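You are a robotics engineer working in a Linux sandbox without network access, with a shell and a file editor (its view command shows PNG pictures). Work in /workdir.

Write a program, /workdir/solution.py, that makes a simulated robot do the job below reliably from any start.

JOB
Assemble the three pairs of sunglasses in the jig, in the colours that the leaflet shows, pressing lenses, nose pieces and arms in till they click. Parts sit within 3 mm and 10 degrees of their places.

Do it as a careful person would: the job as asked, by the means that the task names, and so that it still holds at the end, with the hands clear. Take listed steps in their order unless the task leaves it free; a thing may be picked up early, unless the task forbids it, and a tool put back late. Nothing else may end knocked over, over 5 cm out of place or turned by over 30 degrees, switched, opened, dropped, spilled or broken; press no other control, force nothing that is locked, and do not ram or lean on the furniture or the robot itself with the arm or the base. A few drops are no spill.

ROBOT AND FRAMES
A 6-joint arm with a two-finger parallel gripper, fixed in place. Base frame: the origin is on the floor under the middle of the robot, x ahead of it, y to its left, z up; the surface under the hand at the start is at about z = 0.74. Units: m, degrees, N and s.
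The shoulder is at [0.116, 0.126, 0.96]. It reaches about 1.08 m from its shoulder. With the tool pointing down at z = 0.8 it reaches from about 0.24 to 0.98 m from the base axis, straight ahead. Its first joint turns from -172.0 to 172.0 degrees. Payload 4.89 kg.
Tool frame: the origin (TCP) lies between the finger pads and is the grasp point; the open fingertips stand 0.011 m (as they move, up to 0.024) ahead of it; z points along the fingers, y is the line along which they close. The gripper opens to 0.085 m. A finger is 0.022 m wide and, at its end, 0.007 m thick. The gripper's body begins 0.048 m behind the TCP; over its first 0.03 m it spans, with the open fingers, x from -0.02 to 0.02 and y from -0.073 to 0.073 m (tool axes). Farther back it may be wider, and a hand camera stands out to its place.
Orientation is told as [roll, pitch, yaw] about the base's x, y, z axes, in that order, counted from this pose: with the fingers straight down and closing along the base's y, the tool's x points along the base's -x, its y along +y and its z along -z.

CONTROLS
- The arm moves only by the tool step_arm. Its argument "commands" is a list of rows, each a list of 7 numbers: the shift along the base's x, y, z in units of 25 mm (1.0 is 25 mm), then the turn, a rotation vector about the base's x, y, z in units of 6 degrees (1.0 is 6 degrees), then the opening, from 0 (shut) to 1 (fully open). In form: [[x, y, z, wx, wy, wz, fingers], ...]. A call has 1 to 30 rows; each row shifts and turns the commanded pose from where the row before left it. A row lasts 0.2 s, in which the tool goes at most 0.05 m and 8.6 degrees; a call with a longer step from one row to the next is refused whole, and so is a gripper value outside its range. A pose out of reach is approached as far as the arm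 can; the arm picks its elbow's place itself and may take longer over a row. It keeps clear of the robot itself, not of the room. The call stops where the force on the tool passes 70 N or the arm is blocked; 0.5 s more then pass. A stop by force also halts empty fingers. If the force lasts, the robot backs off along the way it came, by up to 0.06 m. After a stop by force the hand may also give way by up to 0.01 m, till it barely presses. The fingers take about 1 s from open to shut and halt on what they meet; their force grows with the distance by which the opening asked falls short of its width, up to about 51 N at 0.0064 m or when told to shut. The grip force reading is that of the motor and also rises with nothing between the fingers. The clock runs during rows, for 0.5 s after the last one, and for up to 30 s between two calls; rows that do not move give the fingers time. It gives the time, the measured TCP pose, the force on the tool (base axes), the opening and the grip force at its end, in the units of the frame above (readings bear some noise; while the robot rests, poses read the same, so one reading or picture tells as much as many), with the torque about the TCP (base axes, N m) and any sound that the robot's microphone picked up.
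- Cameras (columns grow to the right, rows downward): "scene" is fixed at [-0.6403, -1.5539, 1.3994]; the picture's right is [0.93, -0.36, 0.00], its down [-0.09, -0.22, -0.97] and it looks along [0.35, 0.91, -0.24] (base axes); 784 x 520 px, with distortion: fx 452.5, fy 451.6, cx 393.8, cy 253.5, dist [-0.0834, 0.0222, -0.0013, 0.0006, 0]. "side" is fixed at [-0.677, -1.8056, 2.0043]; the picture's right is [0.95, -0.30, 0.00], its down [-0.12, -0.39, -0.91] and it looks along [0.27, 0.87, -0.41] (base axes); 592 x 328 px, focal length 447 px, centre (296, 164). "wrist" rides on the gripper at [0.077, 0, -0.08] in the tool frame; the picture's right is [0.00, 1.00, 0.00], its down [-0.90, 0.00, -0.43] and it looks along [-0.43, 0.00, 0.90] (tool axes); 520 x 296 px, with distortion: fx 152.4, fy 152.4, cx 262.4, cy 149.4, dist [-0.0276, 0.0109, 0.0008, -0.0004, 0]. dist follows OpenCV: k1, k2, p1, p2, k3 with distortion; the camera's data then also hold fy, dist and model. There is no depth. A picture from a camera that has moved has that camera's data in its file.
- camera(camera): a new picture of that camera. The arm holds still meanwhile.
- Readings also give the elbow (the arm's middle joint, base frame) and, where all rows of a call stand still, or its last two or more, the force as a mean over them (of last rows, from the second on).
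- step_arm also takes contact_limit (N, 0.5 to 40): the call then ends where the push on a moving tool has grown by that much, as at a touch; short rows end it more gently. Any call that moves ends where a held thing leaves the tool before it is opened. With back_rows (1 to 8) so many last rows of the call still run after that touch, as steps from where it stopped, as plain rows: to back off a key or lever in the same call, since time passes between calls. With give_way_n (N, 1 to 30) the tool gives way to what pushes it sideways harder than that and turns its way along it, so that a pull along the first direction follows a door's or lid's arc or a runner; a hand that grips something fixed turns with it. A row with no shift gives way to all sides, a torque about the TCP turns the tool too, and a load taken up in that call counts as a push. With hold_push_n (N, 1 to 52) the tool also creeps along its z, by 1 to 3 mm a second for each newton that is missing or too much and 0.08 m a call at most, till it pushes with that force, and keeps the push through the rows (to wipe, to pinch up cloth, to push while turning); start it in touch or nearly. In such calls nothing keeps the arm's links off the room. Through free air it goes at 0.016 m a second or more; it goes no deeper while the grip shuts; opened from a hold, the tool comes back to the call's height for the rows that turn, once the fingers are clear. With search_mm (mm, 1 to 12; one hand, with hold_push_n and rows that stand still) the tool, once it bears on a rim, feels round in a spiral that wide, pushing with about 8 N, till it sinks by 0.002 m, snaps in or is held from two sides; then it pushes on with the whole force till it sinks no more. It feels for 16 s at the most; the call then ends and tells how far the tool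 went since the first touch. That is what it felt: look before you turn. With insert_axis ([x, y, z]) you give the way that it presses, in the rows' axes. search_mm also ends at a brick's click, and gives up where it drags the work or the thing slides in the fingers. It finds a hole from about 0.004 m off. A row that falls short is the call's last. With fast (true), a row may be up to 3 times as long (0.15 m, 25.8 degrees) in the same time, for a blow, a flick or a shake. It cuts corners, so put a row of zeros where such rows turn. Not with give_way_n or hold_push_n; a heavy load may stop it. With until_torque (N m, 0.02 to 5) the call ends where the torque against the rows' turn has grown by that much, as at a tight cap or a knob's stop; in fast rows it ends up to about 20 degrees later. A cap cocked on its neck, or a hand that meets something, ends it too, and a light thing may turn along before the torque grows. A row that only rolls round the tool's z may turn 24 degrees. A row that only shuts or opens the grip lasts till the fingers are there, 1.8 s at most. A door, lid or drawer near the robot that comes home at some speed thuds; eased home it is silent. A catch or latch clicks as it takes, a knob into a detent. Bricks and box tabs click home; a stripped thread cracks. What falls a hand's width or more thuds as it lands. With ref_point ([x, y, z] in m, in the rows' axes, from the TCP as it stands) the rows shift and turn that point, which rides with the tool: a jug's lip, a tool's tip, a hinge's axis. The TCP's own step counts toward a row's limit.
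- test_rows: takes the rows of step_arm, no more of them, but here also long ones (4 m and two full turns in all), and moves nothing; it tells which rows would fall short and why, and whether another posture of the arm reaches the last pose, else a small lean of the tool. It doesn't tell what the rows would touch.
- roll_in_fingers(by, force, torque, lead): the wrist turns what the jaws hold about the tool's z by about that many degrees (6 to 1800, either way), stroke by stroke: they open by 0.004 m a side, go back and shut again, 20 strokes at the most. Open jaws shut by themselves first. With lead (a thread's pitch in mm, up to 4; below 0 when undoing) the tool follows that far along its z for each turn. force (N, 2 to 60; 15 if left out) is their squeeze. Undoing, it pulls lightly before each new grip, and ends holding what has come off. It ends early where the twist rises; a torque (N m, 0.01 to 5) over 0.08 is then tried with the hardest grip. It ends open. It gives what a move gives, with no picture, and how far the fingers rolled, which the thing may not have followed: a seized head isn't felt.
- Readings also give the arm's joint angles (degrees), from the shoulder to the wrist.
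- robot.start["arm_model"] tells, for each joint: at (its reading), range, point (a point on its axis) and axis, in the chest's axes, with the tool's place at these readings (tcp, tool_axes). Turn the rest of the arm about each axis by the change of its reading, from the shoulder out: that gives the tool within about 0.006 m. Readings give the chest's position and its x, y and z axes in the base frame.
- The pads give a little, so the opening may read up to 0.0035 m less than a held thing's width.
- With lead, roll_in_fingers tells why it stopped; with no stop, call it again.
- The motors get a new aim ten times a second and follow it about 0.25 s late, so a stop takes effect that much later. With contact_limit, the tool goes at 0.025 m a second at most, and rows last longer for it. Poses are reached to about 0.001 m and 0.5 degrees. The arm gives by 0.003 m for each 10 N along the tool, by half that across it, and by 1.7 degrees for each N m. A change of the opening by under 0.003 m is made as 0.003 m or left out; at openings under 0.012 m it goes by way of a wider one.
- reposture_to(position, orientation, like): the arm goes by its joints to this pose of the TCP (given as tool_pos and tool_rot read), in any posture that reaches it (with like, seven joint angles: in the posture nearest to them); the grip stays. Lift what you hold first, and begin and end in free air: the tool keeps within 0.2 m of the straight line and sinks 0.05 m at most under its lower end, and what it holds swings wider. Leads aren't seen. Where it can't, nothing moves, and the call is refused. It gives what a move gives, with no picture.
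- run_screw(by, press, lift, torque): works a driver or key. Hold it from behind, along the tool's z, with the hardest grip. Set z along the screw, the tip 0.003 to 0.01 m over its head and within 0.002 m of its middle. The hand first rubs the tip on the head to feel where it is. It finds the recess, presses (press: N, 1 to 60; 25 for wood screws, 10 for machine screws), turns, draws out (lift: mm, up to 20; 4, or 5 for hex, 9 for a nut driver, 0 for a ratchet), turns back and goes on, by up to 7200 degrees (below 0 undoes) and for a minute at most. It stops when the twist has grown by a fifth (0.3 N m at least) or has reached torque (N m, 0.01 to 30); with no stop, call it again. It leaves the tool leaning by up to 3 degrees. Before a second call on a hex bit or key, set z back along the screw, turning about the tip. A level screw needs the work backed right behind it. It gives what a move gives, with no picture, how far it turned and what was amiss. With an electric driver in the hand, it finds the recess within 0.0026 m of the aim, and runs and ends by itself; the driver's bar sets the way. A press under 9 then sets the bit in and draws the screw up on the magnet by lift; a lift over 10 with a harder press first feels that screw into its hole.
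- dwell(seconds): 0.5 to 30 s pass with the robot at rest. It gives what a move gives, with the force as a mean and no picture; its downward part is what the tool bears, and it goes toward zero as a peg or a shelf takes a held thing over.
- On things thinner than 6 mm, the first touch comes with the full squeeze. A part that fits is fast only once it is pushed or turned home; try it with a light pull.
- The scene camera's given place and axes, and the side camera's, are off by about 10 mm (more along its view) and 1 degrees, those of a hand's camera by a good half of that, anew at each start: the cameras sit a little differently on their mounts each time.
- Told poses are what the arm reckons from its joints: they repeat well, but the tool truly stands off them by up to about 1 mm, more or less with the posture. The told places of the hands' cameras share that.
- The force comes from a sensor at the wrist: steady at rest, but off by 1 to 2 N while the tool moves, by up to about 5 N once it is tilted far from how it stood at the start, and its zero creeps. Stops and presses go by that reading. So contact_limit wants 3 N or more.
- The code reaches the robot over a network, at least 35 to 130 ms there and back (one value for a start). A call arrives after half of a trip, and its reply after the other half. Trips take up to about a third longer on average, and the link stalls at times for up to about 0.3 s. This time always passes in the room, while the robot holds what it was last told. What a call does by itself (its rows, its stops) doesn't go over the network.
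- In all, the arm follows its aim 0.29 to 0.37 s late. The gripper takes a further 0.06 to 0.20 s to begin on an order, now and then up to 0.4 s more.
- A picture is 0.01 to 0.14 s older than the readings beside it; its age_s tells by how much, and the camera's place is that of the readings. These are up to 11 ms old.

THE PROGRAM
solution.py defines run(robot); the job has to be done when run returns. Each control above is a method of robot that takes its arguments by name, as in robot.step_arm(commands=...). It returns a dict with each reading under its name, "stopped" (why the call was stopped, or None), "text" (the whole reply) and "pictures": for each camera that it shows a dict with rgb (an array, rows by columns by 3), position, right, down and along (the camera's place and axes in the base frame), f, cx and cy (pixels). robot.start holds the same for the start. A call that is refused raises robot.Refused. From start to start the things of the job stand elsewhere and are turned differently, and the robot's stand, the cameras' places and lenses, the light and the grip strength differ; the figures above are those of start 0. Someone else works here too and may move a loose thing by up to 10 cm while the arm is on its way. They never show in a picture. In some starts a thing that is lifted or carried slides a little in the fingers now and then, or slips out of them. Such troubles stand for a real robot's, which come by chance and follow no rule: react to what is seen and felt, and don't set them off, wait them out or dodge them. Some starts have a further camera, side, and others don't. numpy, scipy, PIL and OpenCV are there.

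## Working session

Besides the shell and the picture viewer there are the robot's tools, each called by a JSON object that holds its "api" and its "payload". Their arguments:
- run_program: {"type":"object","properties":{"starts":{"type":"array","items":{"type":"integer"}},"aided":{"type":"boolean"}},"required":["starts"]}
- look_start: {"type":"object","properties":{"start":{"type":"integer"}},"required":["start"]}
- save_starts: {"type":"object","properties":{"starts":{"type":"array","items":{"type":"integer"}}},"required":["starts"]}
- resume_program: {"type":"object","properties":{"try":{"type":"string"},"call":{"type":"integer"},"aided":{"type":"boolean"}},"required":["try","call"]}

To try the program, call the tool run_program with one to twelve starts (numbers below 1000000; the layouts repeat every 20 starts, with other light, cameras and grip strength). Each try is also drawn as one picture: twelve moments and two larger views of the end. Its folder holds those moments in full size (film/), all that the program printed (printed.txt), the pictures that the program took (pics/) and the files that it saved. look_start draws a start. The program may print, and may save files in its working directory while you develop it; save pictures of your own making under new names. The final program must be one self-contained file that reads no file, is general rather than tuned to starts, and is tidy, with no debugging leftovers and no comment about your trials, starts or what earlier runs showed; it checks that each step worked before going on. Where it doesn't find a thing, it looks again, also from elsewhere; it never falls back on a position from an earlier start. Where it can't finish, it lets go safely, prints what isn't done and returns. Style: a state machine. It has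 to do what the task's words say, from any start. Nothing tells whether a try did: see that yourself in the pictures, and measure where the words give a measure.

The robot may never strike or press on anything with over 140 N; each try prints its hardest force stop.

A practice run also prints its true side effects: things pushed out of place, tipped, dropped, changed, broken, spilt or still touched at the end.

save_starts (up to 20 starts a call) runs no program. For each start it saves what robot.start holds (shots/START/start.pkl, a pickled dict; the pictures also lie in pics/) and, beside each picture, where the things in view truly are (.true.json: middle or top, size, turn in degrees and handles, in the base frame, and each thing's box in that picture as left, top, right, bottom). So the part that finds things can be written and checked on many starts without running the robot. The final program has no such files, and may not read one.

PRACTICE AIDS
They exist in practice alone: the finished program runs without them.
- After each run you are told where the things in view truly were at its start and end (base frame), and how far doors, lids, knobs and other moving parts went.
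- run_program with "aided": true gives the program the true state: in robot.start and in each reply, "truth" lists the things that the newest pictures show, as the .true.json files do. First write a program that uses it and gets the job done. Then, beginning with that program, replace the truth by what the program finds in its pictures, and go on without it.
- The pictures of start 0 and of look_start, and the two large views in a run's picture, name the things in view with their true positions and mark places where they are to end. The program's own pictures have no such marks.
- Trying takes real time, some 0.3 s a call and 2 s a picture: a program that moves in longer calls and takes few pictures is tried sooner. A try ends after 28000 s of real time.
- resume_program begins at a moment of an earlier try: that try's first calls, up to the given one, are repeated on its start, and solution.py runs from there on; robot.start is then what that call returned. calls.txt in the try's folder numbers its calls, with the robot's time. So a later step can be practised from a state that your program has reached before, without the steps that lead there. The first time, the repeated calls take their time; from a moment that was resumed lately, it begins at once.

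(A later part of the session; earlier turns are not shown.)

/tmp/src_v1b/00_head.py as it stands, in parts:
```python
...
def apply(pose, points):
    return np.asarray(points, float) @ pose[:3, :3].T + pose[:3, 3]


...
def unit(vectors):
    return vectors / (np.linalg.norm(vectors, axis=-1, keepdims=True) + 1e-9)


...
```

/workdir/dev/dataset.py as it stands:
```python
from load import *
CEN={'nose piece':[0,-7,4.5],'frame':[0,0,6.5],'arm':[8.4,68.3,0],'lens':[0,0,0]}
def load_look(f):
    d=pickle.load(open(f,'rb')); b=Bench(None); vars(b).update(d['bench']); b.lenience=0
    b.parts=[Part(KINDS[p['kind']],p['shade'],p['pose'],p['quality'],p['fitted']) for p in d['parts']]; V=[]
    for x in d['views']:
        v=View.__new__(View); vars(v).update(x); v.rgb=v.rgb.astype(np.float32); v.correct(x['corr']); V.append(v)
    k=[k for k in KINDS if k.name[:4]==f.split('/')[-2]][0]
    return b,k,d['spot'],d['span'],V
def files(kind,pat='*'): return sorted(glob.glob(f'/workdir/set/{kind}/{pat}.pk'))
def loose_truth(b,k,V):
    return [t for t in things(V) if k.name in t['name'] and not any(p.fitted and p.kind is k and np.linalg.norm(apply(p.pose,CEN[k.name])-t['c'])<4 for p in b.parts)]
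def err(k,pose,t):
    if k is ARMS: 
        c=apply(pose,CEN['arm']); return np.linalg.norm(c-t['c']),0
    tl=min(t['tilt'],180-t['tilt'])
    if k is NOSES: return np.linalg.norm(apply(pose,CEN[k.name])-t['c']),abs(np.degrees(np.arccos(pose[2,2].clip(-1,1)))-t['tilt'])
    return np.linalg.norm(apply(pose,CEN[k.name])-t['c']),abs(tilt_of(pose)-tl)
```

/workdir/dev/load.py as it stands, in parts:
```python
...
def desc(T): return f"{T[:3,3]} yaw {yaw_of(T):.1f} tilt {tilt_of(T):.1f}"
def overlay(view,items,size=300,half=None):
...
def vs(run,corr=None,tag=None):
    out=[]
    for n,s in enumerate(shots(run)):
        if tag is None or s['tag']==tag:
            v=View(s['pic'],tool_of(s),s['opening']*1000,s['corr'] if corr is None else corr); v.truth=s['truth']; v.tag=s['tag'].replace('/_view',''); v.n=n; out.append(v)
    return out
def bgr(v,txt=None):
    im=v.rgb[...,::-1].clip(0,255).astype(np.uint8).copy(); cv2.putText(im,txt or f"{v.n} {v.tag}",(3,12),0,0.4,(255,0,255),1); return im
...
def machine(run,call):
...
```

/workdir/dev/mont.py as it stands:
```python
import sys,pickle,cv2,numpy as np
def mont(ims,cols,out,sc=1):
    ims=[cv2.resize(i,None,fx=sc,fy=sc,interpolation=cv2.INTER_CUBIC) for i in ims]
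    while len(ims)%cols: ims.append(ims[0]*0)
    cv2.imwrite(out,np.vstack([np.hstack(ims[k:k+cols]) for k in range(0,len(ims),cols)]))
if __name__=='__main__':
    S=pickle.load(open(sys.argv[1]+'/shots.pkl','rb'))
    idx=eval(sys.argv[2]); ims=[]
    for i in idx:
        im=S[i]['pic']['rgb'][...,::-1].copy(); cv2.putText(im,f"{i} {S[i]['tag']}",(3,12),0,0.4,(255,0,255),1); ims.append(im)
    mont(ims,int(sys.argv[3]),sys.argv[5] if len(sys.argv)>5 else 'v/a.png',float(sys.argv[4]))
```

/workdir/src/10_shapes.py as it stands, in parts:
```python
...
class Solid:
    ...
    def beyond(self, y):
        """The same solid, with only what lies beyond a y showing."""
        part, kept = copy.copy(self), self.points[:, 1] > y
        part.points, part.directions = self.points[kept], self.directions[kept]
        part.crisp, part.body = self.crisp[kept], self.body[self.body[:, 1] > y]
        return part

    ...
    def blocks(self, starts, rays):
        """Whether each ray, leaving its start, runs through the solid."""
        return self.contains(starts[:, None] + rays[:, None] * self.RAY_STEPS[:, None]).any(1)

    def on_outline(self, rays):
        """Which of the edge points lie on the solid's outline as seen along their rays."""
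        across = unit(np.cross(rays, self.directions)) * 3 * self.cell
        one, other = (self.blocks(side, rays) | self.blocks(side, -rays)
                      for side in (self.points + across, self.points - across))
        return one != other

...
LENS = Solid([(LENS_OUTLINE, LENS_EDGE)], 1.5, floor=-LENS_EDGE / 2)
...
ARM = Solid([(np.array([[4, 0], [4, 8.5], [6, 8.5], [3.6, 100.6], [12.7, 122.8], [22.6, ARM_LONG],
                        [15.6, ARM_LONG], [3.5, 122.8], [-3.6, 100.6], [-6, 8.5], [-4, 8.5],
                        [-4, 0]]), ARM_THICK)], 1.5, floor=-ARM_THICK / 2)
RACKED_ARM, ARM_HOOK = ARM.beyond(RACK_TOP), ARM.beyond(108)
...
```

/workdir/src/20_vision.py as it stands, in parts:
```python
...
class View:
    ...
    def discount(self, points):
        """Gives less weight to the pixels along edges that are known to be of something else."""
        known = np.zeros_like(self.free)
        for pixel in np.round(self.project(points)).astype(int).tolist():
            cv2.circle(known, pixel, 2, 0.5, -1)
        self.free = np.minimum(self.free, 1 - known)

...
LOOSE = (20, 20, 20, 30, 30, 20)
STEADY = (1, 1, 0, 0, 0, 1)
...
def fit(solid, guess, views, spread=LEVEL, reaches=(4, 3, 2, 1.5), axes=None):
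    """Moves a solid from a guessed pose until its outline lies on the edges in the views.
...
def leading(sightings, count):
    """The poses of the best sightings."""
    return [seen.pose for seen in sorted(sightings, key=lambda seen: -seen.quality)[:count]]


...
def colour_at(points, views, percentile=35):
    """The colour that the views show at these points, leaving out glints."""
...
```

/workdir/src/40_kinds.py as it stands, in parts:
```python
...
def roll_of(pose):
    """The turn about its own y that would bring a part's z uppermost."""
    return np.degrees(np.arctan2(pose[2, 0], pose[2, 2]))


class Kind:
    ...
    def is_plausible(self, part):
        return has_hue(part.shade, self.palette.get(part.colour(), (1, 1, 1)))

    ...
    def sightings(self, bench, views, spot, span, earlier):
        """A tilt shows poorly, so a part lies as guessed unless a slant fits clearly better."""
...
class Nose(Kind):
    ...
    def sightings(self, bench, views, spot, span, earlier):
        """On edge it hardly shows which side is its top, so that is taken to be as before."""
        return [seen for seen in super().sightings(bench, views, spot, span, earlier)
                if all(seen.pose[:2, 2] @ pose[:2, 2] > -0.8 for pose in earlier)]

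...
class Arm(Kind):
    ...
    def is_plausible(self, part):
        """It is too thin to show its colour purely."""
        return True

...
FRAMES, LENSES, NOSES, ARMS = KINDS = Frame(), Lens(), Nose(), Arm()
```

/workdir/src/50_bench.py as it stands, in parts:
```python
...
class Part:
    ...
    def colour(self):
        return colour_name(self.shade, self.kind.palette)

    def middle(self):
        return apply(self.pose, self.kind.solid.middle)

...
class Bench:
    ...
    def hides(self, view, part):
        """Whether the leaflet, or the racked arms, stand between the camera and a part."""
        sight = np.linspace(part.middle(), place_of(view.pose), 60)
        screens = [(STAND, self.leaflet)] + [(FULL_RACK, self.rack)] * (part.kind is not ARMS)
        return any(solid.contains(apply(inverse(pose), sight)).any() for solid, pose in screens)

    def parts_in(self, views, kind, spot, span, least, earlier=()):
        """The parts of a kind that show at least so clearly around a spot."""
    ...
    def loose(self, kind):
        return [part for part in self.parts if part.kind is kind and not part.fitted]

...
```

View /workdir/runs/050_start66/film.png

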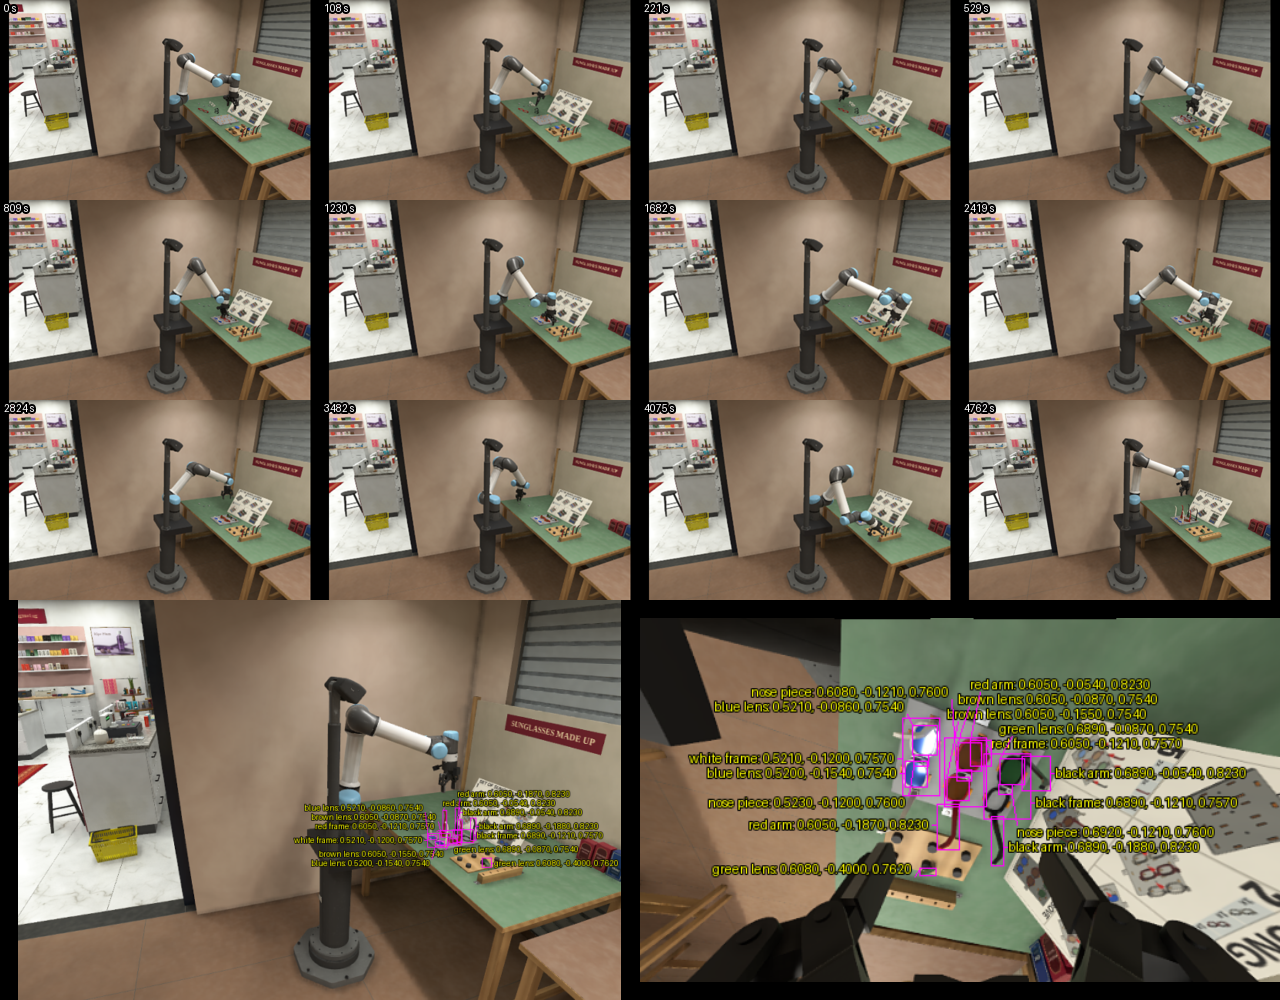

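```bash
cd /workdir && export OMP_NUM_THREADS=1 OPENBLAS_NUM_THREADS=1 PYTHONPATH=$PYTHONPATH:dev:.; cat > dev/t2.py <<'E'
from load import *
A=machine('050_start66',746); h,b=A.hand,A.bench
m=A.robot.start['arm_model']; print(np.array(m['point'])*1000, np.array(m['axis']), m['tcp'], A.robot.start['elbow'])
print(h.pivot,h.sidestep,h.span,h.knuckle,h.neck, desc(b.rack), desc(b.leaflet))
V=vs('050_start66')
mont([bgr(V[i]) for i in [171,172,173,175,176,177,180,181,182]],3,'v/a.png',1)
part=b.loose(LENSES)[0]
for idx in ([175,176,177],[180,181,182],[185,186,187]):
    views=[V[i] for i in idx]
    S=LENSES.sightings(b,views,part.middle(),24,[part.pose])
    for s in sorted(S,key=lambda s:-s.quality)[:3]:
        body=apply(s.pose,LENS.body); sh=[colour_at(body,[v],15)/b.grey for v in views]
        p=Part(LENSES,min(sh,key=sum),s.pose,s.quality)
        print(idx,round(s.quality,2),desc(s.pose),sh,p.colour(),LENSES.is_plausible(p),[b.hides(v,p) for v in views])
E
python dev/t2.py; grep -n "^108[0-4]" runs/050_start66/calls.txt | cut -c1-300
```

```text
[[ 60.    0.    0. ]
 [ 60.2 138.    0. ]
 [ 60.2 138.    0. ]
 [ 72.1   7.  424.8]
 [444.3   6.6 301.6]
 [444.4 133.6 301.6]
 [544.4 133.5 201.6]] [[ 0.  0.  1.]
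 [ 0.  1.  0.]
 [ 0.  0.  0.]
 [ 0.  1.  0.]
 [-0. -1.  0.]
 [-1.  0.  0.]
 [-0.  0. -1.]] [0.5443, 0.1335, 0.0595] [0.072, 0.0069, 1.385]
[ 59.9   0.  960. ] 134.06127999999998 817.0319124610485 100.03011999999994 242.07000999999997 [ 600.83 -501.13  740.1 ] yaw -0.1 tilt 0.0 [ 859.87 -156.75  872.91] yaw 7.6 tilt 60.0
[175, 176, 177] 0.8 [ 608.81 -400.2   761.04] yaw 92.7 tilt 31.6 [array([0.33, 0.48, 0.29]), array([0.21, 0.28, 0.14]), array([0.27, 0.5 , 0.27])] green False [False, False, False]
[175, 176, 177] 0.8 [ 608.8  -400.2   761.04] yaw 92.8 tilt 31.6 [array([0.33, 0.48, 0.29]), array([0.21, 0.28, 0.14]), array([0.27, 0.5 , 0.27])] green False [False, False, False]
[175, 176, 177] 0.8 [ 608.81 -400.2   761.04] yaw 92.7 tilt 31.6 [array([0.33, 0.48, 0.29]), array([0.21, 0.28, 0.14]), array([0.27, 0.5 , 0.27])] green False [False, False, False]
[180, 181, 182] 0.75 [ 608.91 -400.62  761.45] yaw 94.9 tilt 33.1 [array([0.21, 0.3 , 0.14]), array([0.26, 0.44, 0.21]), array([0.22, 0.39, 0.18])] green False [False, False, False]
[180, 181, 182] 0.75 [ 608.91 -400.62  761.45] yaw 94.9 tilt 33.1 [array([0.21, 0.3 , 0.14]), array([0.26, 0.44, 0.21]), array([0.22, 0.39, 0.18])] green False [False, False, False]
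[180, 181, 182] 0.75 [ 608.91 -400.62  761.45] yaw 94.9 tilt 33.1 [array([0.21, 0.3 , 0.14]), array([0.26, 0.44, 0.21]), array([0.22, 0.39, 0.18])] green False [False, False, False]
[185, 186, 187] 0.77 [ 608.73 -400.52  761.65] yaw 94.4 tilt 32.7 [array([0.22, 0.32, 0.15]), array([0.3 , 0.49, 0.24]), array([0.23, 0.41, 0.19])] green False [False, False, False]
[185, 186, 187] 0.77 [ 608.73 -400.52  761.66] yaw 94.4 tilt 32.7 [array([0.22, 0.32, 0.15]), array([0.3 , 0.49, 0.24]), array([0.23, 0.41, 0.19])] green False [False, False, False]
[185, 186, 187] 0.76 [ 608.73 -400.52  761.66] yaw 94.4 tilt 32.7 [array([0.22, 0.32, 0.15]), array([0.3 , 0.49, 0.24]), array([0.23, 0.41, 0.19])] green False [False, False, False]
1080:1080 1536.5 s step_arm
1081:1081 1537.5 s step_arm
1082:1082 1537.6 s camera
1083:1083 1540.7 s step_arm
1084:1084 1541.6 s step_arm
```

View /workdir/v/a.png

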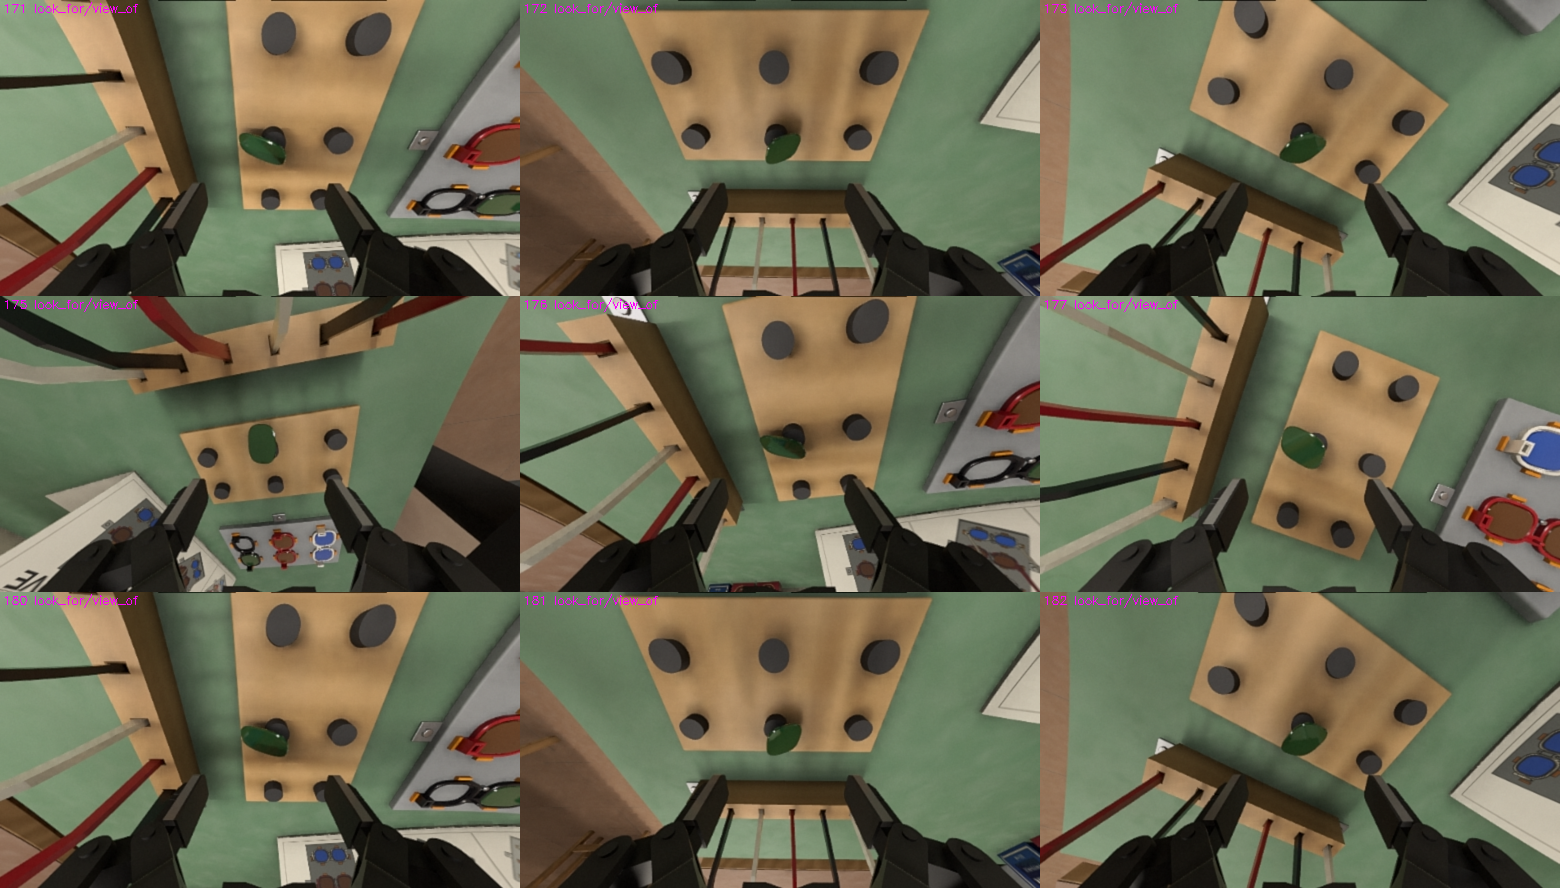

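```bash
cd /workdir && export OMP_NUM_THREADS=1 OPENBLAS_NUM_THREADS=1 PYTHONPATH=$PYTHONPATH:dev:.; n=$(grep -n "^\[199[0-9]s.*gauge white" runs/050_start69/log.txt | head -1 | cut -d: -f1); sed -n "$((n)),\$p" runs/050_start69/log.txt | grep -v "choose\|130$" | cut -c1-150 | head -120
```

```text
[1996s c1289] gauge white arm of pair 1
   DROP 7 15 [ 774.6 -383.   912.6] y47.2 t16.4
   SETBACK DROPPED
[1999s c1290] recover white arm of pair 1
[2001s c1292] search white arm of pair 1
   look #256 arm [ 742.9 -332.3  739.8] 130 
      white [7.5 6.4 5.4] q0.62 [ 771.3 -378.8  762.8] y124.6 t37.7 | true-est [ 42.8 225.2  59. ] y-90.0 t0
   look #259 arm [ 711.3 -412.3  764. ] 24
   look #294 arm [ 773.7 -440.1  739.8] 130 
      white [10.9 10.4  9.3] q0.76 [ 770.8 -377.4  770.6] y123.9 t82.7 | true-est [-0.2  2.1 -1.5] y-56.0 t93
   look #297 arm [ 715.2 -416.   758.6] 24
   look #301 arm [ 603.7 -439.6  739.8] 130 
      white [15.6 15.4 15.1] q0.69 [ 783.7 -365.   780.6] y130.0 t53.2 | true-est [ 25.6 217.7  52.7] y-90.0 t0
   look #304 arm [ 728.5 -404.7  770.2] 24
   look #306 arm [ 944.2 -260.6  739.8] 130 
      white [11.8 11.6 10.8] q0.61 [ 899.9 -373.3  772.3] y1.7 t83.5 | true-est [-58.  117.7  63.1] y-90.0 t0
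   look #309 arm [ 897.  -305.7  760. ] 24 
      white [9.8 9.5 8.8] q0.75 [ 897.4 -239.1  751.8] y-177.5 t80.6 | true-est [-60.  119.4  62.9] y-90.0 t0
   cpu 97
[2283s c1456] locate white arm of pair 1
   look #312 arm [ 899.1 -307.4  760. ] 24 
      white [7.6 8.3 7.2] q0.69 [ 897.5 -239.4  751.8] y-177.6 t80.6 | true-est [-60.  119.7  62.9] y-90.0 t0
[2297s c1465] plan white arm of pair 1
[2297s c1465] put_off white arm of pair 1
[2297s c1465] locate white arm of pair 1
   look #315 arm [ 899.  -307.6  760. ] 24 
      white [9.6 9.4 8.7] q0.75 [ 897.5 -239.   751.8] y-177.6 t80.6 | true-est [-60.1 119.3  62.9] y-90.0 t0
[2314s c1474] plan white arm of pair 1
[2314s c1474] rake white arm of pair 1
[2314s c1474] locate white arm of pair 1
   look #318 arm [ 899.1 -307.3  760. ] 24 
      white [11.3 11.1 10.4] q0.76 [ 896.1 -240.5  754.9] y-176.4 t75.5 | true-est [-59.3 121.1  64.2] y-90.0 t0
[2331s c1483] plan white arm of pair 1
[2331s c1483] put_off white arm of pair 1
[2331s c1483] locate white arm of pair 1
   look #321 arm [ 898.3 -309.1  758.7] 24
   SETBACK it is no longer where it was
[2347s c1492] recover white arm of pair 1
[2354s c1494] search white arm of pair 1
   look #360 arm [ 943.7 -440.6  739.8] 130 
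      white [11.9 11.8 11.1] q0.83 [ 903.  -385.4  755.9] y1.4 t77.2 | true-est [-60.5 128.7  64.6] y-90.0 t0
   look #363 arm [ 899.5 -316.8  758.3] 24
   look #365 arm [ 773.7 -440.1  739.8] 130 
      white [10.3  9.8  8.7] q0.75 [ 769.4 -378.1  770.3] y124.0 t82.6 | true-est [ 1.1  2.9 -0.9] y-56.0 t93
   look #368 arm [ 714.  -416.8  758. ] 24
   look #386 arm [945.2  99.4 739.8] 130 
      white [5.8 6.8 5.8] q0.72 [882.5  14.1 772.9] y-177.0 t80.3 | true-est [-47.4  -0.6  62.4] y-90.0 t0
   look #389 arm [887.4 -53.3 760.7] 24
   cpu 210
[2900s c1786] search white arm of pair 1
   look #415 arm [ 898.3 -309.1  758.7] 130 
      white [12.1 12.  11.4] q0.81 [ 898.2 -372.7  765.1] y-0.9 t71.7 | true-est [-57.6 116.1  62.5] y-90.0 t0
   look #418 arm [ 896.7 -304.2  760.4] 24 
      white [10.9 10.8 10.2] q0.74 [ 902.7 -374.6  754.3] y1.5 t76.3 | true-est [-60.  117.9  66. ] y-90.0 t0
   cpu 12
[2930s c1802] locate white arm of pair 1
   look #421 arm [ 899.  -306.   756.9] 24 
      white [7.8 8.5 7.4] q0.71 [ 902.4 -374.7  754.3] y1.4 t76.3 | true-est [-59.8 118.   66. ] y-90.0 t0
[2945s c1811] plan white arm of pair 1
[2945s c1811] rake white arm of pair 1
[2945s c1811] locate white arm of pair 1
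   look #424 arm [ 898.8 -306.1  756.9] 24 
      white [10.6 10.3  9.6] q0.68 [ 905.2 -395.2  750.7] y1.7 t78.3 | true-est [-62.5 138.7  67.3] y-90.0 t0
[2966s c1820] plan white arm of pair 1
[2966s c1820] put_off white arm of pair 1
[2966s c1820] locate white arm of pair 1
   look #427 arm [ 901.5 -326.7  755.6] 24 
      white [12.  11.8 11. ] q0.84 [ 901.8 -392.2  754.1] y-0.2 t59.6 | true-est [-58.8 135.5  67.6] y-90.0 t0
[2981s c1829] plan white arm of pair 1
[2981s c1829] rake white arm of pair 1
[2981s c1829] locate white arm of pair 1
   look #430 arm [ 897.9 -323.6  755.3] 24 
      white [8.  8.7 7.6] q0.67 [ 902.4 -392.7  754.1] y-0.2 t59.6 | true-est [-59.4 136.   67.6] y-90.0 t0
[2998s c1838] plan white arm of pair 1
[2998s c1838] put_off white arm of pair 1
[2998s c1838] locate white arm of pair 1
   look #433 arm [ 898.5 -324.   755.3] 24 
      white [ 9.3 10.1  8.9] q0.62 [ 902.2 -392.9  754.1] y-0.2 t59.6 | true-est [-59.2 136.2  67.6] y-90.0 t0
[3017s c1847] plan white arm of pair 1
[3017s c1847] rake white arm of pair 1
[3017s c1847] locate white arm of pair 1
   look #436 arm [ 898.2 -324.3  755.3] 24 
      white [12.  11.7 11. ] q0.86 [ 902.  -393.4  754.1] y-0.3 t59.6 | true-est [-59.1 136.7  67.6] y-90.0 t0
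[3034s c1856] plan white arm of pair 1
[3034s c1856] put_off white arm of pair 1
[3034s c1856] locate white arm of pair 1
   look #439 arm [ 898.2 -324.8  755.3] 24 
      white [7.7 8.7 7.4] q0.64 [ 902.5 -394.5  754.1] y-0.3 t59.6 | true-est [-59.5 137.8  67.6] y-90.0 t0
[3049s c1865] plan white arm of pair 1
[3049s c1865] rake white arm of pair 1
[3049s c1865] locate white arm of pair 1
   look #442 arm [ 898.6 -325.8  755.3] 24 
      white [9.6 9.4 8.6] q0.66 [ 905.5 -370.4  748.8] y3.0 t78.6 | true-est [-61.3 114.1  67.1] y-90.0 t0
[3070s c1874] plan white arm of pair 1
[3070s c1874] put_off white arm of pair 1
[3070s c1874] locate white arm of pair 1
   look #445 arm [ 900.3 -302.2  755.8] 24 
      white [10.7 10.5  9.8] q0.75 [ 901.7 -363.9  755.4] y1.2 t75.0 | true-est [-59.  107.3  65.4] y-90.0 t0
[3085s c1883] plan white arm of pair 1
[3085s c1883] rake white arm of pair 1
[3085s c1883] locate white arm of pair 1
   look #448 arm [ 898.  -295.3  757.5] 24 
      white [7.5 8.6 7.3] q0.68 [ 901.7 -365.7  755.4] y1.2 t75.0 | true-est [-59.1 109.   65.4] y-90.0 t0
[3102s c1892] plan white arm of pair 1
[3102s c1892] put_off white arm of pair 1
[3102s c1892] locate white arm of pair 1
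   look #451 arm [ 898.1 -297.1  757.5] 24 
      white [10.2 10.   9.3] q0.77 [ 903.3 -359.9  749. ] y1.4 t68.4 | true-est [-59.5 103.4  69.7] y-90.0 t0
[3119s c1901] plan white arm of pair 1
[3119s c1901] rake white arm of pair 1
[3119s c1901] locate white arm of pair 1
   look #454 arm [ 898.5 -291.4  753.2] 24 
      white [11.5 11.3 10.6] q0.79 [ 903.7 -360.4  749. ] y1.5 t68.4 | true-est [-59.8 103.9  69.7] y-90.0 t0
[3136s c1910] plan white arm of pair 1
[3136s c1910] put_off white arm of pair 1
[3136s c1910] inspect white arm of pair 1
   fit <genexpr> frame #455 q0.71 [ 838.  -121.7  750.5] y-90.4 t0.0 d[-0.6 -1.3  0. ] r[ 0.   0.  -0.3] | true-est [1.  0.7 0. ] y-90.0 t0
   fit <genexpr> frame #455 q0.62 [ 753.1 -120.6  750.5] y-90.2 t0.0 d[-0.3 -0.2  0. ] r[ 0.   0.  -0.1] | true-est [ 0.9 -0.4 -0. ] y-90.0 t0
   fit <genexpr> frame #455 q0.50 [ 668.6 -120.5  750.5] y-90.1 t0.0 d[-0.9 -0.1  0. ] r[0.  0.  0.1] | true-est [ 0.4  0.5 -0. ] y-90.0 t0
   fit <genexpr> lens #455 q0.68 [839.6 -88.2 754.1] y90.2 t0.0 d[ 0.4 -1.7  0. ] r[ 0.  0. -0.] | true-est [ 0.4  1.2 -0.1] y-91.0 t0
```

```bash
cd /workdir && export OMP_NUM_THREADS=1 OPENBLAS_NUM_THREADS=1 PYTHONPATH=$PYTHONPATH:dev:.; cat > dev/t2.py <<'E'
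from load import *
A=machine('050_start69',1292); h,b=A.hand,A.bench
V=vs('050_start69')
mont([bgr(V[i]) for i in [257,258,259,295,296,297,310,311,312]],3,'v/a.png',1)
print([t for t in V[297].truth if 'white arm' in t['name']])
p0=b.parts_in([V[294]],ARMS,np.array([773.7,-440.1,739.8]),130,0.6)[0]
print(desc(p0.pose),p0.quality,roll_of(p0.pose))
for idx in ([257,258,259],[295,296,297],[366,367,368]):
    views=[V[i] for i in idx]
    for view, (solid, pose) in itertools.product(views, b.blocks()): view.discount(apply(pose, solid.points))
    S=ARMS.sightings(b,views,p0.middle(),24,[p0.pose])
    for s in sorted(S,key=lambda s:-s.quality)[:3]:
        body=apply(s.pose,ARM.body); sh=[colour_at(body,[v],30)/b.grey for v in views]
        print(idx,round(s.quality,2),round(fit(ARM,s.pose,views,STEADY,(1.5,)).quality,2),desc(s.pose),round(roll_of(s.pose)),apply(s.pose,ARM.middle),sh)
E
python dev/t2.py
```

```text
[{'name': 'white arm', 'centre': [0.669, -0.053, 0.823], 'size': [0.005, 0.028, 0.136], 'yaw': -90.0, 'tilt': 0, 'foot_top_z': [0.755, 0.891]}, {'name': 'white arm', 'centre': [0.715, -0.414, 0.757], 'size': [0.005, 0.028, 0.136], 'yaw': -56.0, 'tilt': 93, 'foot_top_z': [0.74, 0.775]}]Traceback (most recent call last):
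  File "/workdir/dev/t2.py", line 6, in <module>
    p0=b.parts_in([V[294]],ARMS,np.array([773.7,-440.1,739.8]),130,0.6)[0]
       ~~~~~~~~~~~~~~~~~~~~~~~~~~~~~~~~~~~~~~~~~~~~~~~~~~~~~~~~~~~~~~~~^^^
IndexError: list index out of range
```

View /workdir/v/a.png

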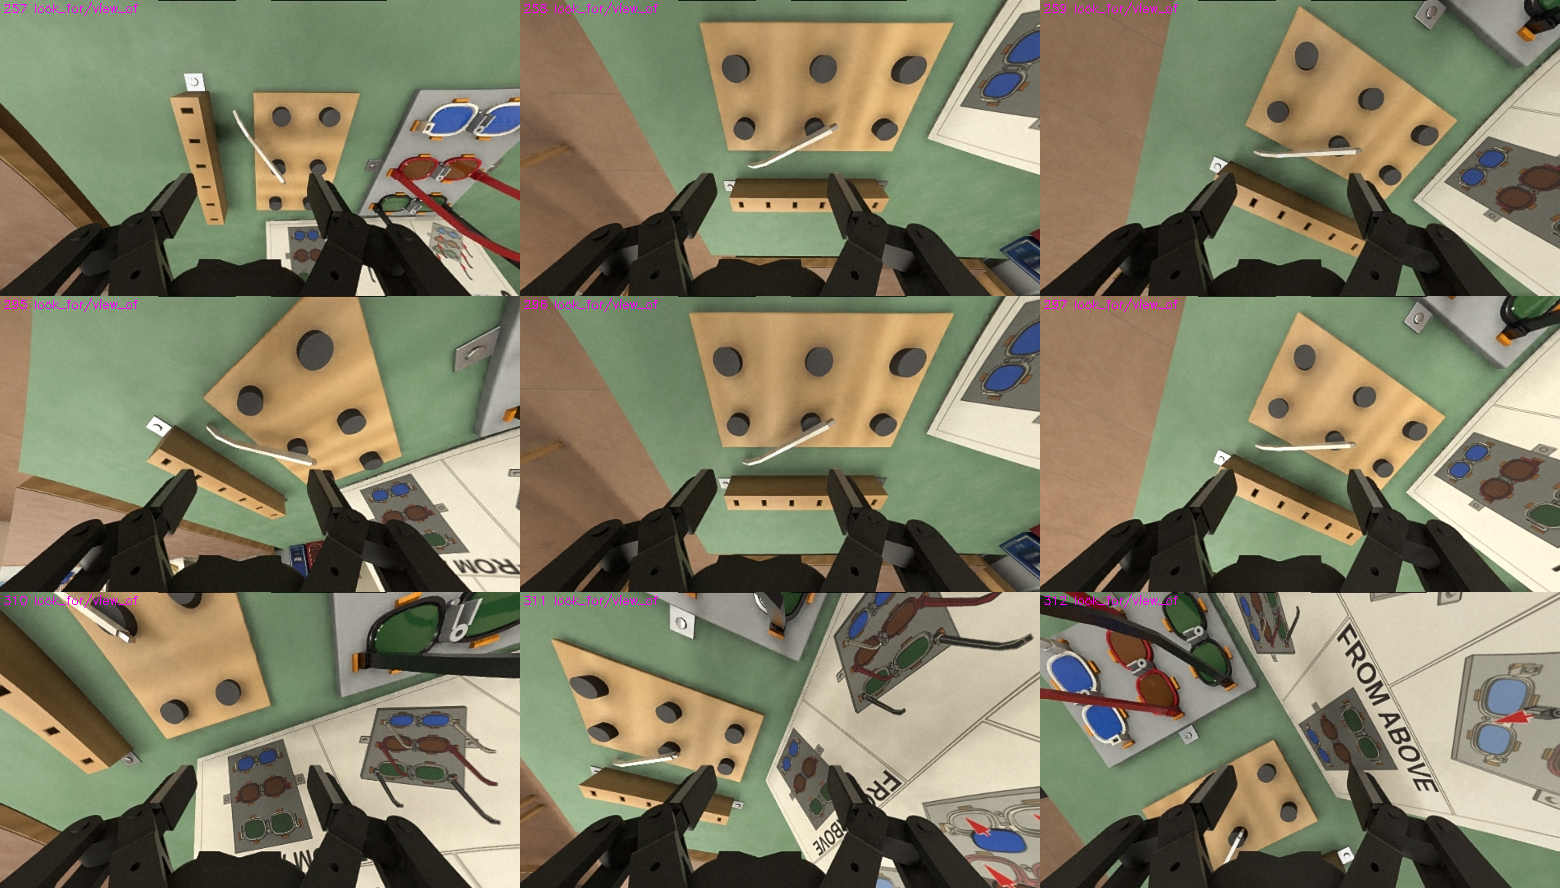

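```bash
cd /workdir && export OMP_NUM_THREADS=1 OPENBLAS_NUM_THREADS=1 PYTHONPATH=$PYTHONPATH:dev:.; cat > dev/t2.py <<'E'
from load import *
A=machine('050_start69',1292); h,b=A.hand,A.bench
V=vs('050_start69')
p0=b.parts_in([V[293],V[294]],ARMS,np.array([773.7,-440.1,739.8]),130,0.6)[0]
print(desc(p0.pose),p0.quality,roll_of(p0.pose)); ims=[]
for idx in ([257,258,259],[295,296,297],[366,367,368]):
    views=[V[i] for i in idx]
    for view, (solid, pose) in itertools.product(views, b.blocks()): view.discount(apply(pose, solid.points))
    S=ARMS.sightings(b,views,p0.middle(),24,[p0.pose])
    for s in sorted(S,key=lambda s:-s.quality)[:3]:
        print(idx,round(s.quality,2),[round(fit(X,s.pose,views,STEADY,(1.5,)).quality,2) for X in (ARM,ARM_HOOK)],desc(s.pose),round(roll_of(s.pose)),apply(s.pose,ARM.middle))
    s=fit(ARM,p0.pose,views,LOOSE); print('  from p0',s.quality,fit(ARM_HOOK,s.pose,views,STEADY,(1.5,)).quality,desc(s.pose),roll_of(s.pose))
    ims+=[overlay(v,[(ARM,s.pose)],480) for v in views]
mont(ims[:6],3,'v/a.png',1)
E
python dev/t2.py; cat dev/ev.py dev/build_set.py; ls set | head -30
```

```text
[ 771.01 -377.25  770.53] yaw 123.9 tilt 82.8 0.765629766754688 -97.19105954851277
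[257, 258, 259] 0.63 [np.float64(0.74), np.float64(0.75)] [ 770.79 -377.29  765.97] yaw 124.3 tilt 84.2 -84 [ 714.23 -414.86  755.21]
[257, 258, 259] 0.62 [np.float64(0.69), np.float64(0.78)] [ 658.76 -457.04  754.01] yaw -53.7 tilt 68.7 -68 [ 715.81 -418.92  758.44]
[257, 258, 259] 0.62 [np.float64(0.7), np.float64(0.65)] [ 783.54 -368.09  774.1 ] yaw 125.4 tilt 63.8 64 [ 725.43 -404.83  774.26]
  from p0 0.6898427252128831 0.5760726088304503 [ 771.41 -377.66  770.31] yaw 124.9 tilt 72.7 -107.3553910330871
[295, 296, 297] 0.57 [np.float64(0.65), np.float64(0.6)] [ 783.39 -370.42  770.3 ] yaw 123.4 tilt 62.6 -117 [ 728.77 -410.99  760.41]
[295, 296, 297] 0.57 [np.float64(0.65), np.float64(0.64)] [ 771.98 -377.87  768.94] yaw 124.1 tilt 77.1 -103 [ 717.1  -417.22  756.05]
[295, 296, 297] 0.57 [np.float64(0.65), np.float64(0.65)] [ 771.7  -377.68  769.62] yaw 124.4 tilt 77.2 -103 [ 717.16 -417.25  755.97]
  from p0 0.6521082388520308 0.6442916114940669 [ 771.98 -377.87  768.94] yaw 124.1 tilt 77.1 -102.90228311281992
[366, 367, 368] 0.58 [np.float64(0.65), np.float64(0.65)] [ 784.78 -369.94  769.91] yaw 123.3 tilt 62.5 -118 [ 730.07 -410.43  760.2 ]
[366, 367, 368] 0.58 [np.float64(0.66), np.float64(0.61)] [ 781.47 -371.9   770.27] yaw 123.7 tilt 63.3 -117 [ 727.11 -412.59  759.46]
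[366, 367, 368] 0.58 [np.float64(0.66), np.float64(0.61)] [ 781.49 -371.77  770.43] yaw 123.7 tilt 63.2 -117 [ 727.2  -412.52  759.55]
  from p0 0.6022458713497166 0.5587053343748436 [ 771.92 -377.53  769.8 ] yaw 124.8 tilt 72.8 -107.29541486187811
# ev.py list [pattern] : scores true parts and phantoms
from dataset import *
import multiprocessing as mp, os
cv2.setNumThreads(1)
def one(f):
    b,k,spot,span,V=load_look(f); t0=time.process_time()
    b.parts=[p for p in b.parts if p.fitted or p.kind is not k or is_standing(p.pose)]
    A=loose_truth(b,k,V); T=[t for t in A if np.linalg.norm(t['c'][:2]-spot[:2])<span*0.9 and t['c'][2]<800]
    P=b.parts_in(V,k,spot,span,k.least_quality-0.22); out=[]; near=25 if k is ARMS else 7
    for t in T:
        c=[p for p in P if err(k,p.pose,t)[0]<near]
        p=c[0] if c else None
        out.append(('T',t['tilt'],t['c'],p and p.quality,p and err(k,p.pose,t),p and p.pose,p and p.shade,t['name']))
    for p in P:
        if all(err(k,p.pose,t)[0]>=near for t in things(V) if k.name in t['name']): out.append(('P',round(tilt_of(p.pose)),p.middle(),p.quality,None,p.pose,p.shade,p.colour()))
    return f,len(V),span,out,time.process_time()-t0
if __name__=='__main__':
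    L=open(f'set/{sys.argv[1]}.txt').read().split('\n')
    if len(sys.argv)>2: L=[f for f in L if re.search(sys.argv[2],f)]
    R=mp.Pool(2).map(one,L,1); pickle.dump(R,open('/tmp/ev.pk','wb'))
    for name,sel in (('close',lambda r:r[2]<50),('far',lambda r:r[2]>50)):
        X=[(r[0].split('/')[-1].replace('start','').rsplit('_',2)[0],o) for r in R if sel(r) for o in r[3]]
        tq=sorted((round(o[3] or 0,2),n,o[1]) for n,o in X if o[0]=='T'); pq=sorted(((round(o[3],2),n,o[1]) for n,o in X if o[0]=='P'),reverse=True)
        fm=lambda l:' '.join(f'{q:.2f}:{n}:t{t}' for q,n,t in l)
        print(name,'true',len(tq),'median',tq and tq[len(tq)//2][0],'|',fm(tq[:14])); print(name,'phantom',len(pq),'|',fm(pq[:10]))
        print(name,'thr miss/phantom',' '.join(f'{th:.2f}:{sum(q<th for q,_,_ in tq)}/{sum(q>=th for q,_,_ in pq)}' for th in np.arange(-0.16,0.2,0.04)+load_look(L[0])[1].least_quality))
        if name=='close': print('  bad pose',' '.join(f'{n}:t{o[1]}:d{o[4][0]:.1f}:{o[4][1]:.0f}' for n,o in X if o[0]=='T' and o[4] and (o[4][0]>2.8 or o[4][1]>10)))
    print('cpu',np.mean([r[4] for r in R]).round(1),np.max([r[4] for r in R]).round(1))
# stores looks (bench + views) of all logged runs: /tmp/set/<kind>/<run>_<n>.pk
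from looks import *
import os
for run in sys.argv[1:]:
  for r in sorted(glob.glob('/workdir/runs/'+run)):
    r=r.split('/')[-1]; done=set(); n=0
    if not glob.glob(f'/workdir/runs/{r}/shots00.pk'): continue
    for b,k,spot,span,views in looks(r):
        if views[-1].truth is None: continue
        T=[t for t in things(views) if k.name in t['name'] and np.linalg.norm(t['c'][:2]-spot[:2])<span+15]
        key=(k.name,len(views),span,tuple(sorted(tuple(t['centre']) for t in T)),round(yaw_of(views[-1].tool)/20),tuple(np.round(spot[:2]/30)))
        if key in done: continue
        done.add(key); os.makedirs(f'/workdir/set/{k.name[:4]}',exist_ok=True); n+=1
        pickle.dump(dict(run=r,n=views[-1].n,spot=spot,span=span,bench={a:v for a,v in vars(b).items() if a not in('hand','parts')},
            parts=[dict(vars(p),kind=KINDS.index(p.kind)) for p in b.parts],
            views=[dict(vars(v),rgb=v.rgb.astype(np.uint8),free=None,corr=inverse(v.told)@v.pose) for v in views]),open(f'/workdir/set/{k.name[:4]}/{r}_{views[-1].n:03d}_{len(views)}_{span}.pk','wb'))
    print(r,n,end='; ')
arm
arm.txt
fram
leaf.pk
lens
nose
nose.txt
nose_labels.pk
```

View /workdir/v/a.png

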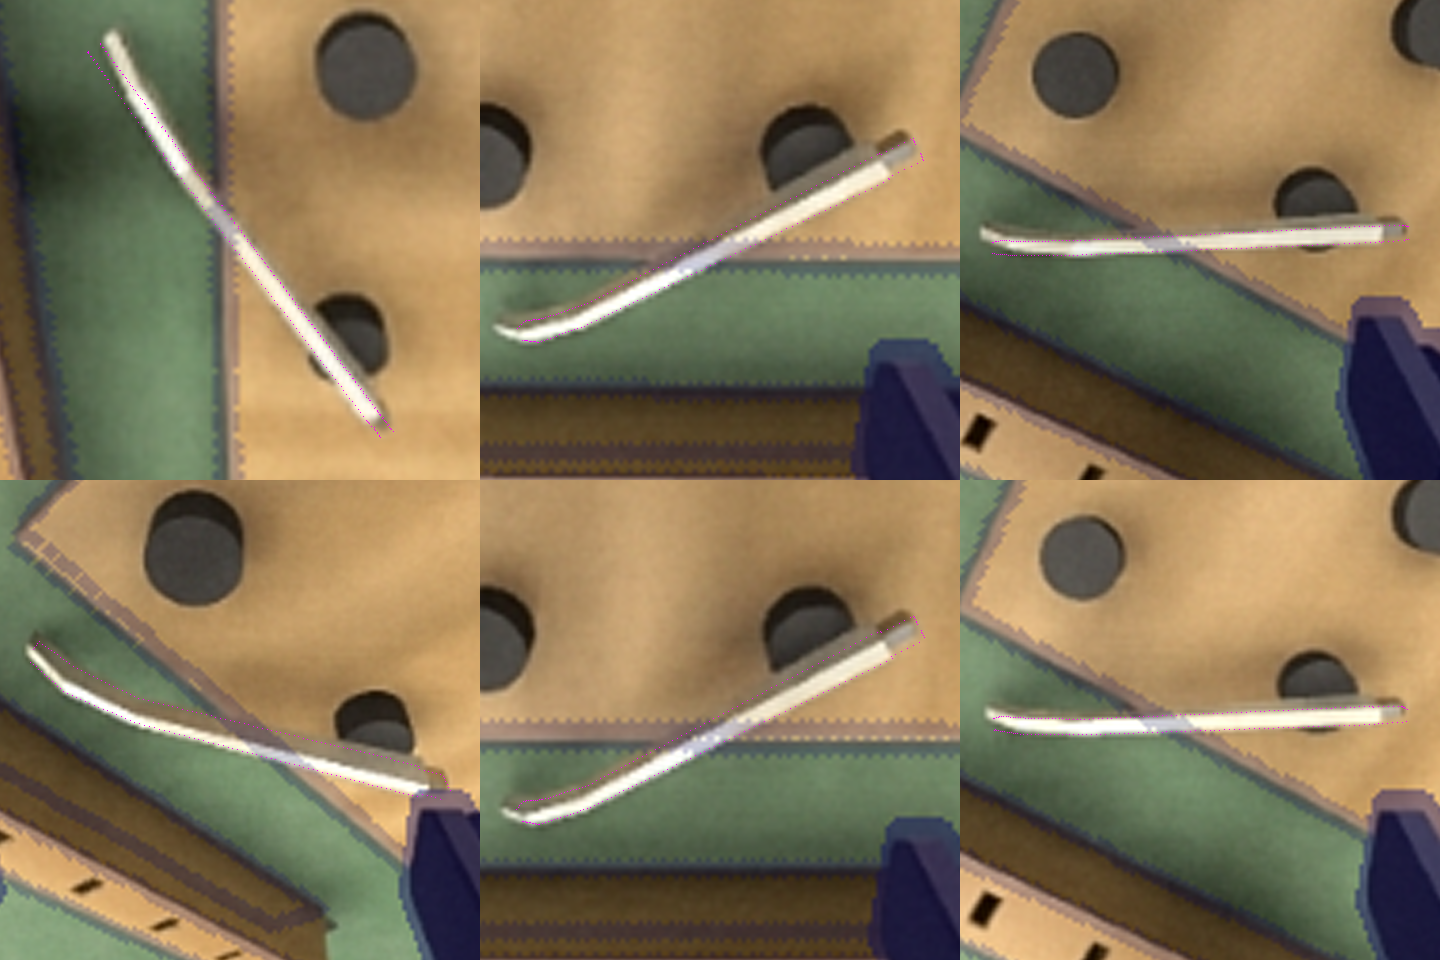

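```bash
cd /workdir && export OMP_NUM_THREADS=1 OPENBLAS_NUM_THREADS=1 PYTHONPATH=$PYTHONPATH:dev:.; cat > dev/t2.py <<'E'
from load import *
A=machine('050_start69',1292); h,b=A.hand,A.bench
V=vs('050_start69')
class Creased(Solid):
    def edges_from(self, eye):
        rays = unit(eye - self.points)
        shown = self.on_outline(rays) | ~self.blocks(self.points + 5*self.cell*rays, rays)
        return self.points[shown], self.directions[shown]
C=copy.copy(ARM); C.__class__=Creased; CH=C.beyond(108)
p0=b.parts_in([V[293],V[294]],ARMS,np.array([773.7,-440.1,739.8]),130,0.6)[0]
print(desc(p0.pose),p0.quality,roll_of(p0.pose)); ims=[]
for idx in ([257,258,259],[295,296,297],[366,367,368]):
    views=[V[i] for i in idx]
    for view, (solid, pose) in itertools.product(views, b.blocks()): view.discount(apply(pose, solid.points))
    S=ARMS.sightings(b,views,p0.middle(),24,[p0.pose])
    for pose in leading(S,3)+[p0.pose]:
        s=fit(C,pose,views,LOOSE); print('  ',round(s.quality,2),[round(float(fit(X,s.pose,views,STEADY,(1.5,)).quality),2) for X in (ARM,ARM_HOOK,CH)],desc(s.pose),round(roll_of(s.pose)),apply(s.pose,ARM.middle))
    ims+=[overlay(v,[(C,s.pose)],480) for v in views]
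mont(ims[:6],3,'v/a.png',1)
E
python dev/t2.py; wc -l set/arm.txt; ls set/arm | wc -l; head -3 set/arm.txt; cat dev/dataset.py
```

```text
[ 771.01 -377.25  770.53] yaw 123.9 tilt 82.8 0.765629766754688 -97.19105954851277
   0.72 [0.71, 0.57, 0.6] [ 771.95 -378.15  767.91] yaw 124.6 tilt 73.1 -107 [ 717.85 -418.4   754.5 ]
   0.69 [0.68, 0.73, 0.76] [ 658.79 -456.78  755.  ] yaw -54.2 tilt 67.9 -68 [ 716.29 -419.19  757.65]
   0.7 [0.7, 0.65, 0.66] [ 783.31 -369.4   772.01] yaw 125.1 tilt 64.4 64 [ 725.1  -405.98  772.8 ]
   0.7 [0.7, 0.54, 0.57] [ 772.19 -378.69  766.64] yaw 123.4 tilt 71.4 -109 [ 716.9  -418.33  756.71]
   0.66 [0.63, 0.57, 0.6] [ 783.23 -371.33  769.37] yaw 122.9 tilt 63.7 -116 [ 728.07 -411.35  760.27]
   0.67 [0.64, 0.61, 0.65] [ 771.68 -377.12  769.92] yaw 124.4 tilt 74.8 -105 [ 717.26 -417.04  756.78]
   0.67 [0.65, 0.63, 0.66] [ 771.71 -377.13  769.78] yaw 124.4 tilt 75.6 -104 [ 717.18 -416.92  756.72]
   0.64 [0.58, 0.46, 0.53] [ 771.72 -377.89  768.88] yaw 123.5 tilt 72.3 -108 [ 716.59 -417.45  757.83]
   0.67 [0.66, 0.62, 0.64] [ 781.87 -372.04  769.55] yaw 123.4 tilt 64.0 -116 [ 727.16 -412.45  759.5 ]
   0.67 [0.66, 0.62, 0.64] [ 781.85 -372.1   769.44] yaw 123.4 tilt 64.2 -116 [ 727.1  -412.47  759.45]
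   0.67 [0.66, 0.62, 0.64] [ 781.85 -372.09  769.44] yaw 123.4 tilt 64.2 -116 [ 727.1  -412.46  759.45]
   0.64 [0.62, 0.47, 0.5] [ 771.8  -377.76  769.31] yaw 124.1 tilt 69.6 -110 [ 717.43 -418.13  757.46]
100 set/arm.txt
304
/workdir/set/arm/030_start12_136_2_130.pk
/workdir/set/arm/030_start12_139_3_24.pk
/workdir/set/arm/030_start12_142_3_24.pk
from load import *
CEN={'nose piece':[0,-7,4.5],'frame':[0,0,6.5],'arm':[8.4,68.3,0],'lens':[0,0,0]}
def load_look(f):
    d=pickle.load(open(f,'rb')); b=Bench(None); vars(b).update(d['bench']); b.lenience=0
    b.parts=[Part(KINDS[p['kind']],p['shade'],p['pose'],p['quality'],p['fitted']) for p in d['parts']]; V=[]
    for x in d['views']:
        v=View.__new__(View); vars(v).update(x); v.rgb=v.rgb.astype(np.float32); v.correct(x['corr']); V.append(v)
    k=[k for k in KINDS if k.name[:4]==f.split('/')[-2]][0]
    return b,k,d['spot'],d['span'],V
def files(kind,pat='*'): return sorted(glob.glob(f'/workdir/set/{kind}/{pat}.pk'))
def loose_truth(b,k,V):
    return [t for t in things(V) if k.name in t['name'] and not any(p.fitted and p.kind is k and np.linalg.norm(apply(p.pose,CEN[k.name])-t['c'])<4 for p in b.parts)]
def err(k,pose,t):
    if k is ARMS: 
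        c=apply(pose,CEN['arm']); return np.linalg.norm(c-t['c']),0
    tl=min(t['tilt'],180-t['tilt'])
    if k is NOSES: return np.linalg.norm(apply(pose,CEN[k.name])-t['c']),abs(np.degrees(np.arccos(pose[2,2].clip(-1,1)))-t['tilt'])
    return np.linalg.norm(apply(pose,CEN[k.name])-t['c']),abs(tilt_of(pose)-tl)
```

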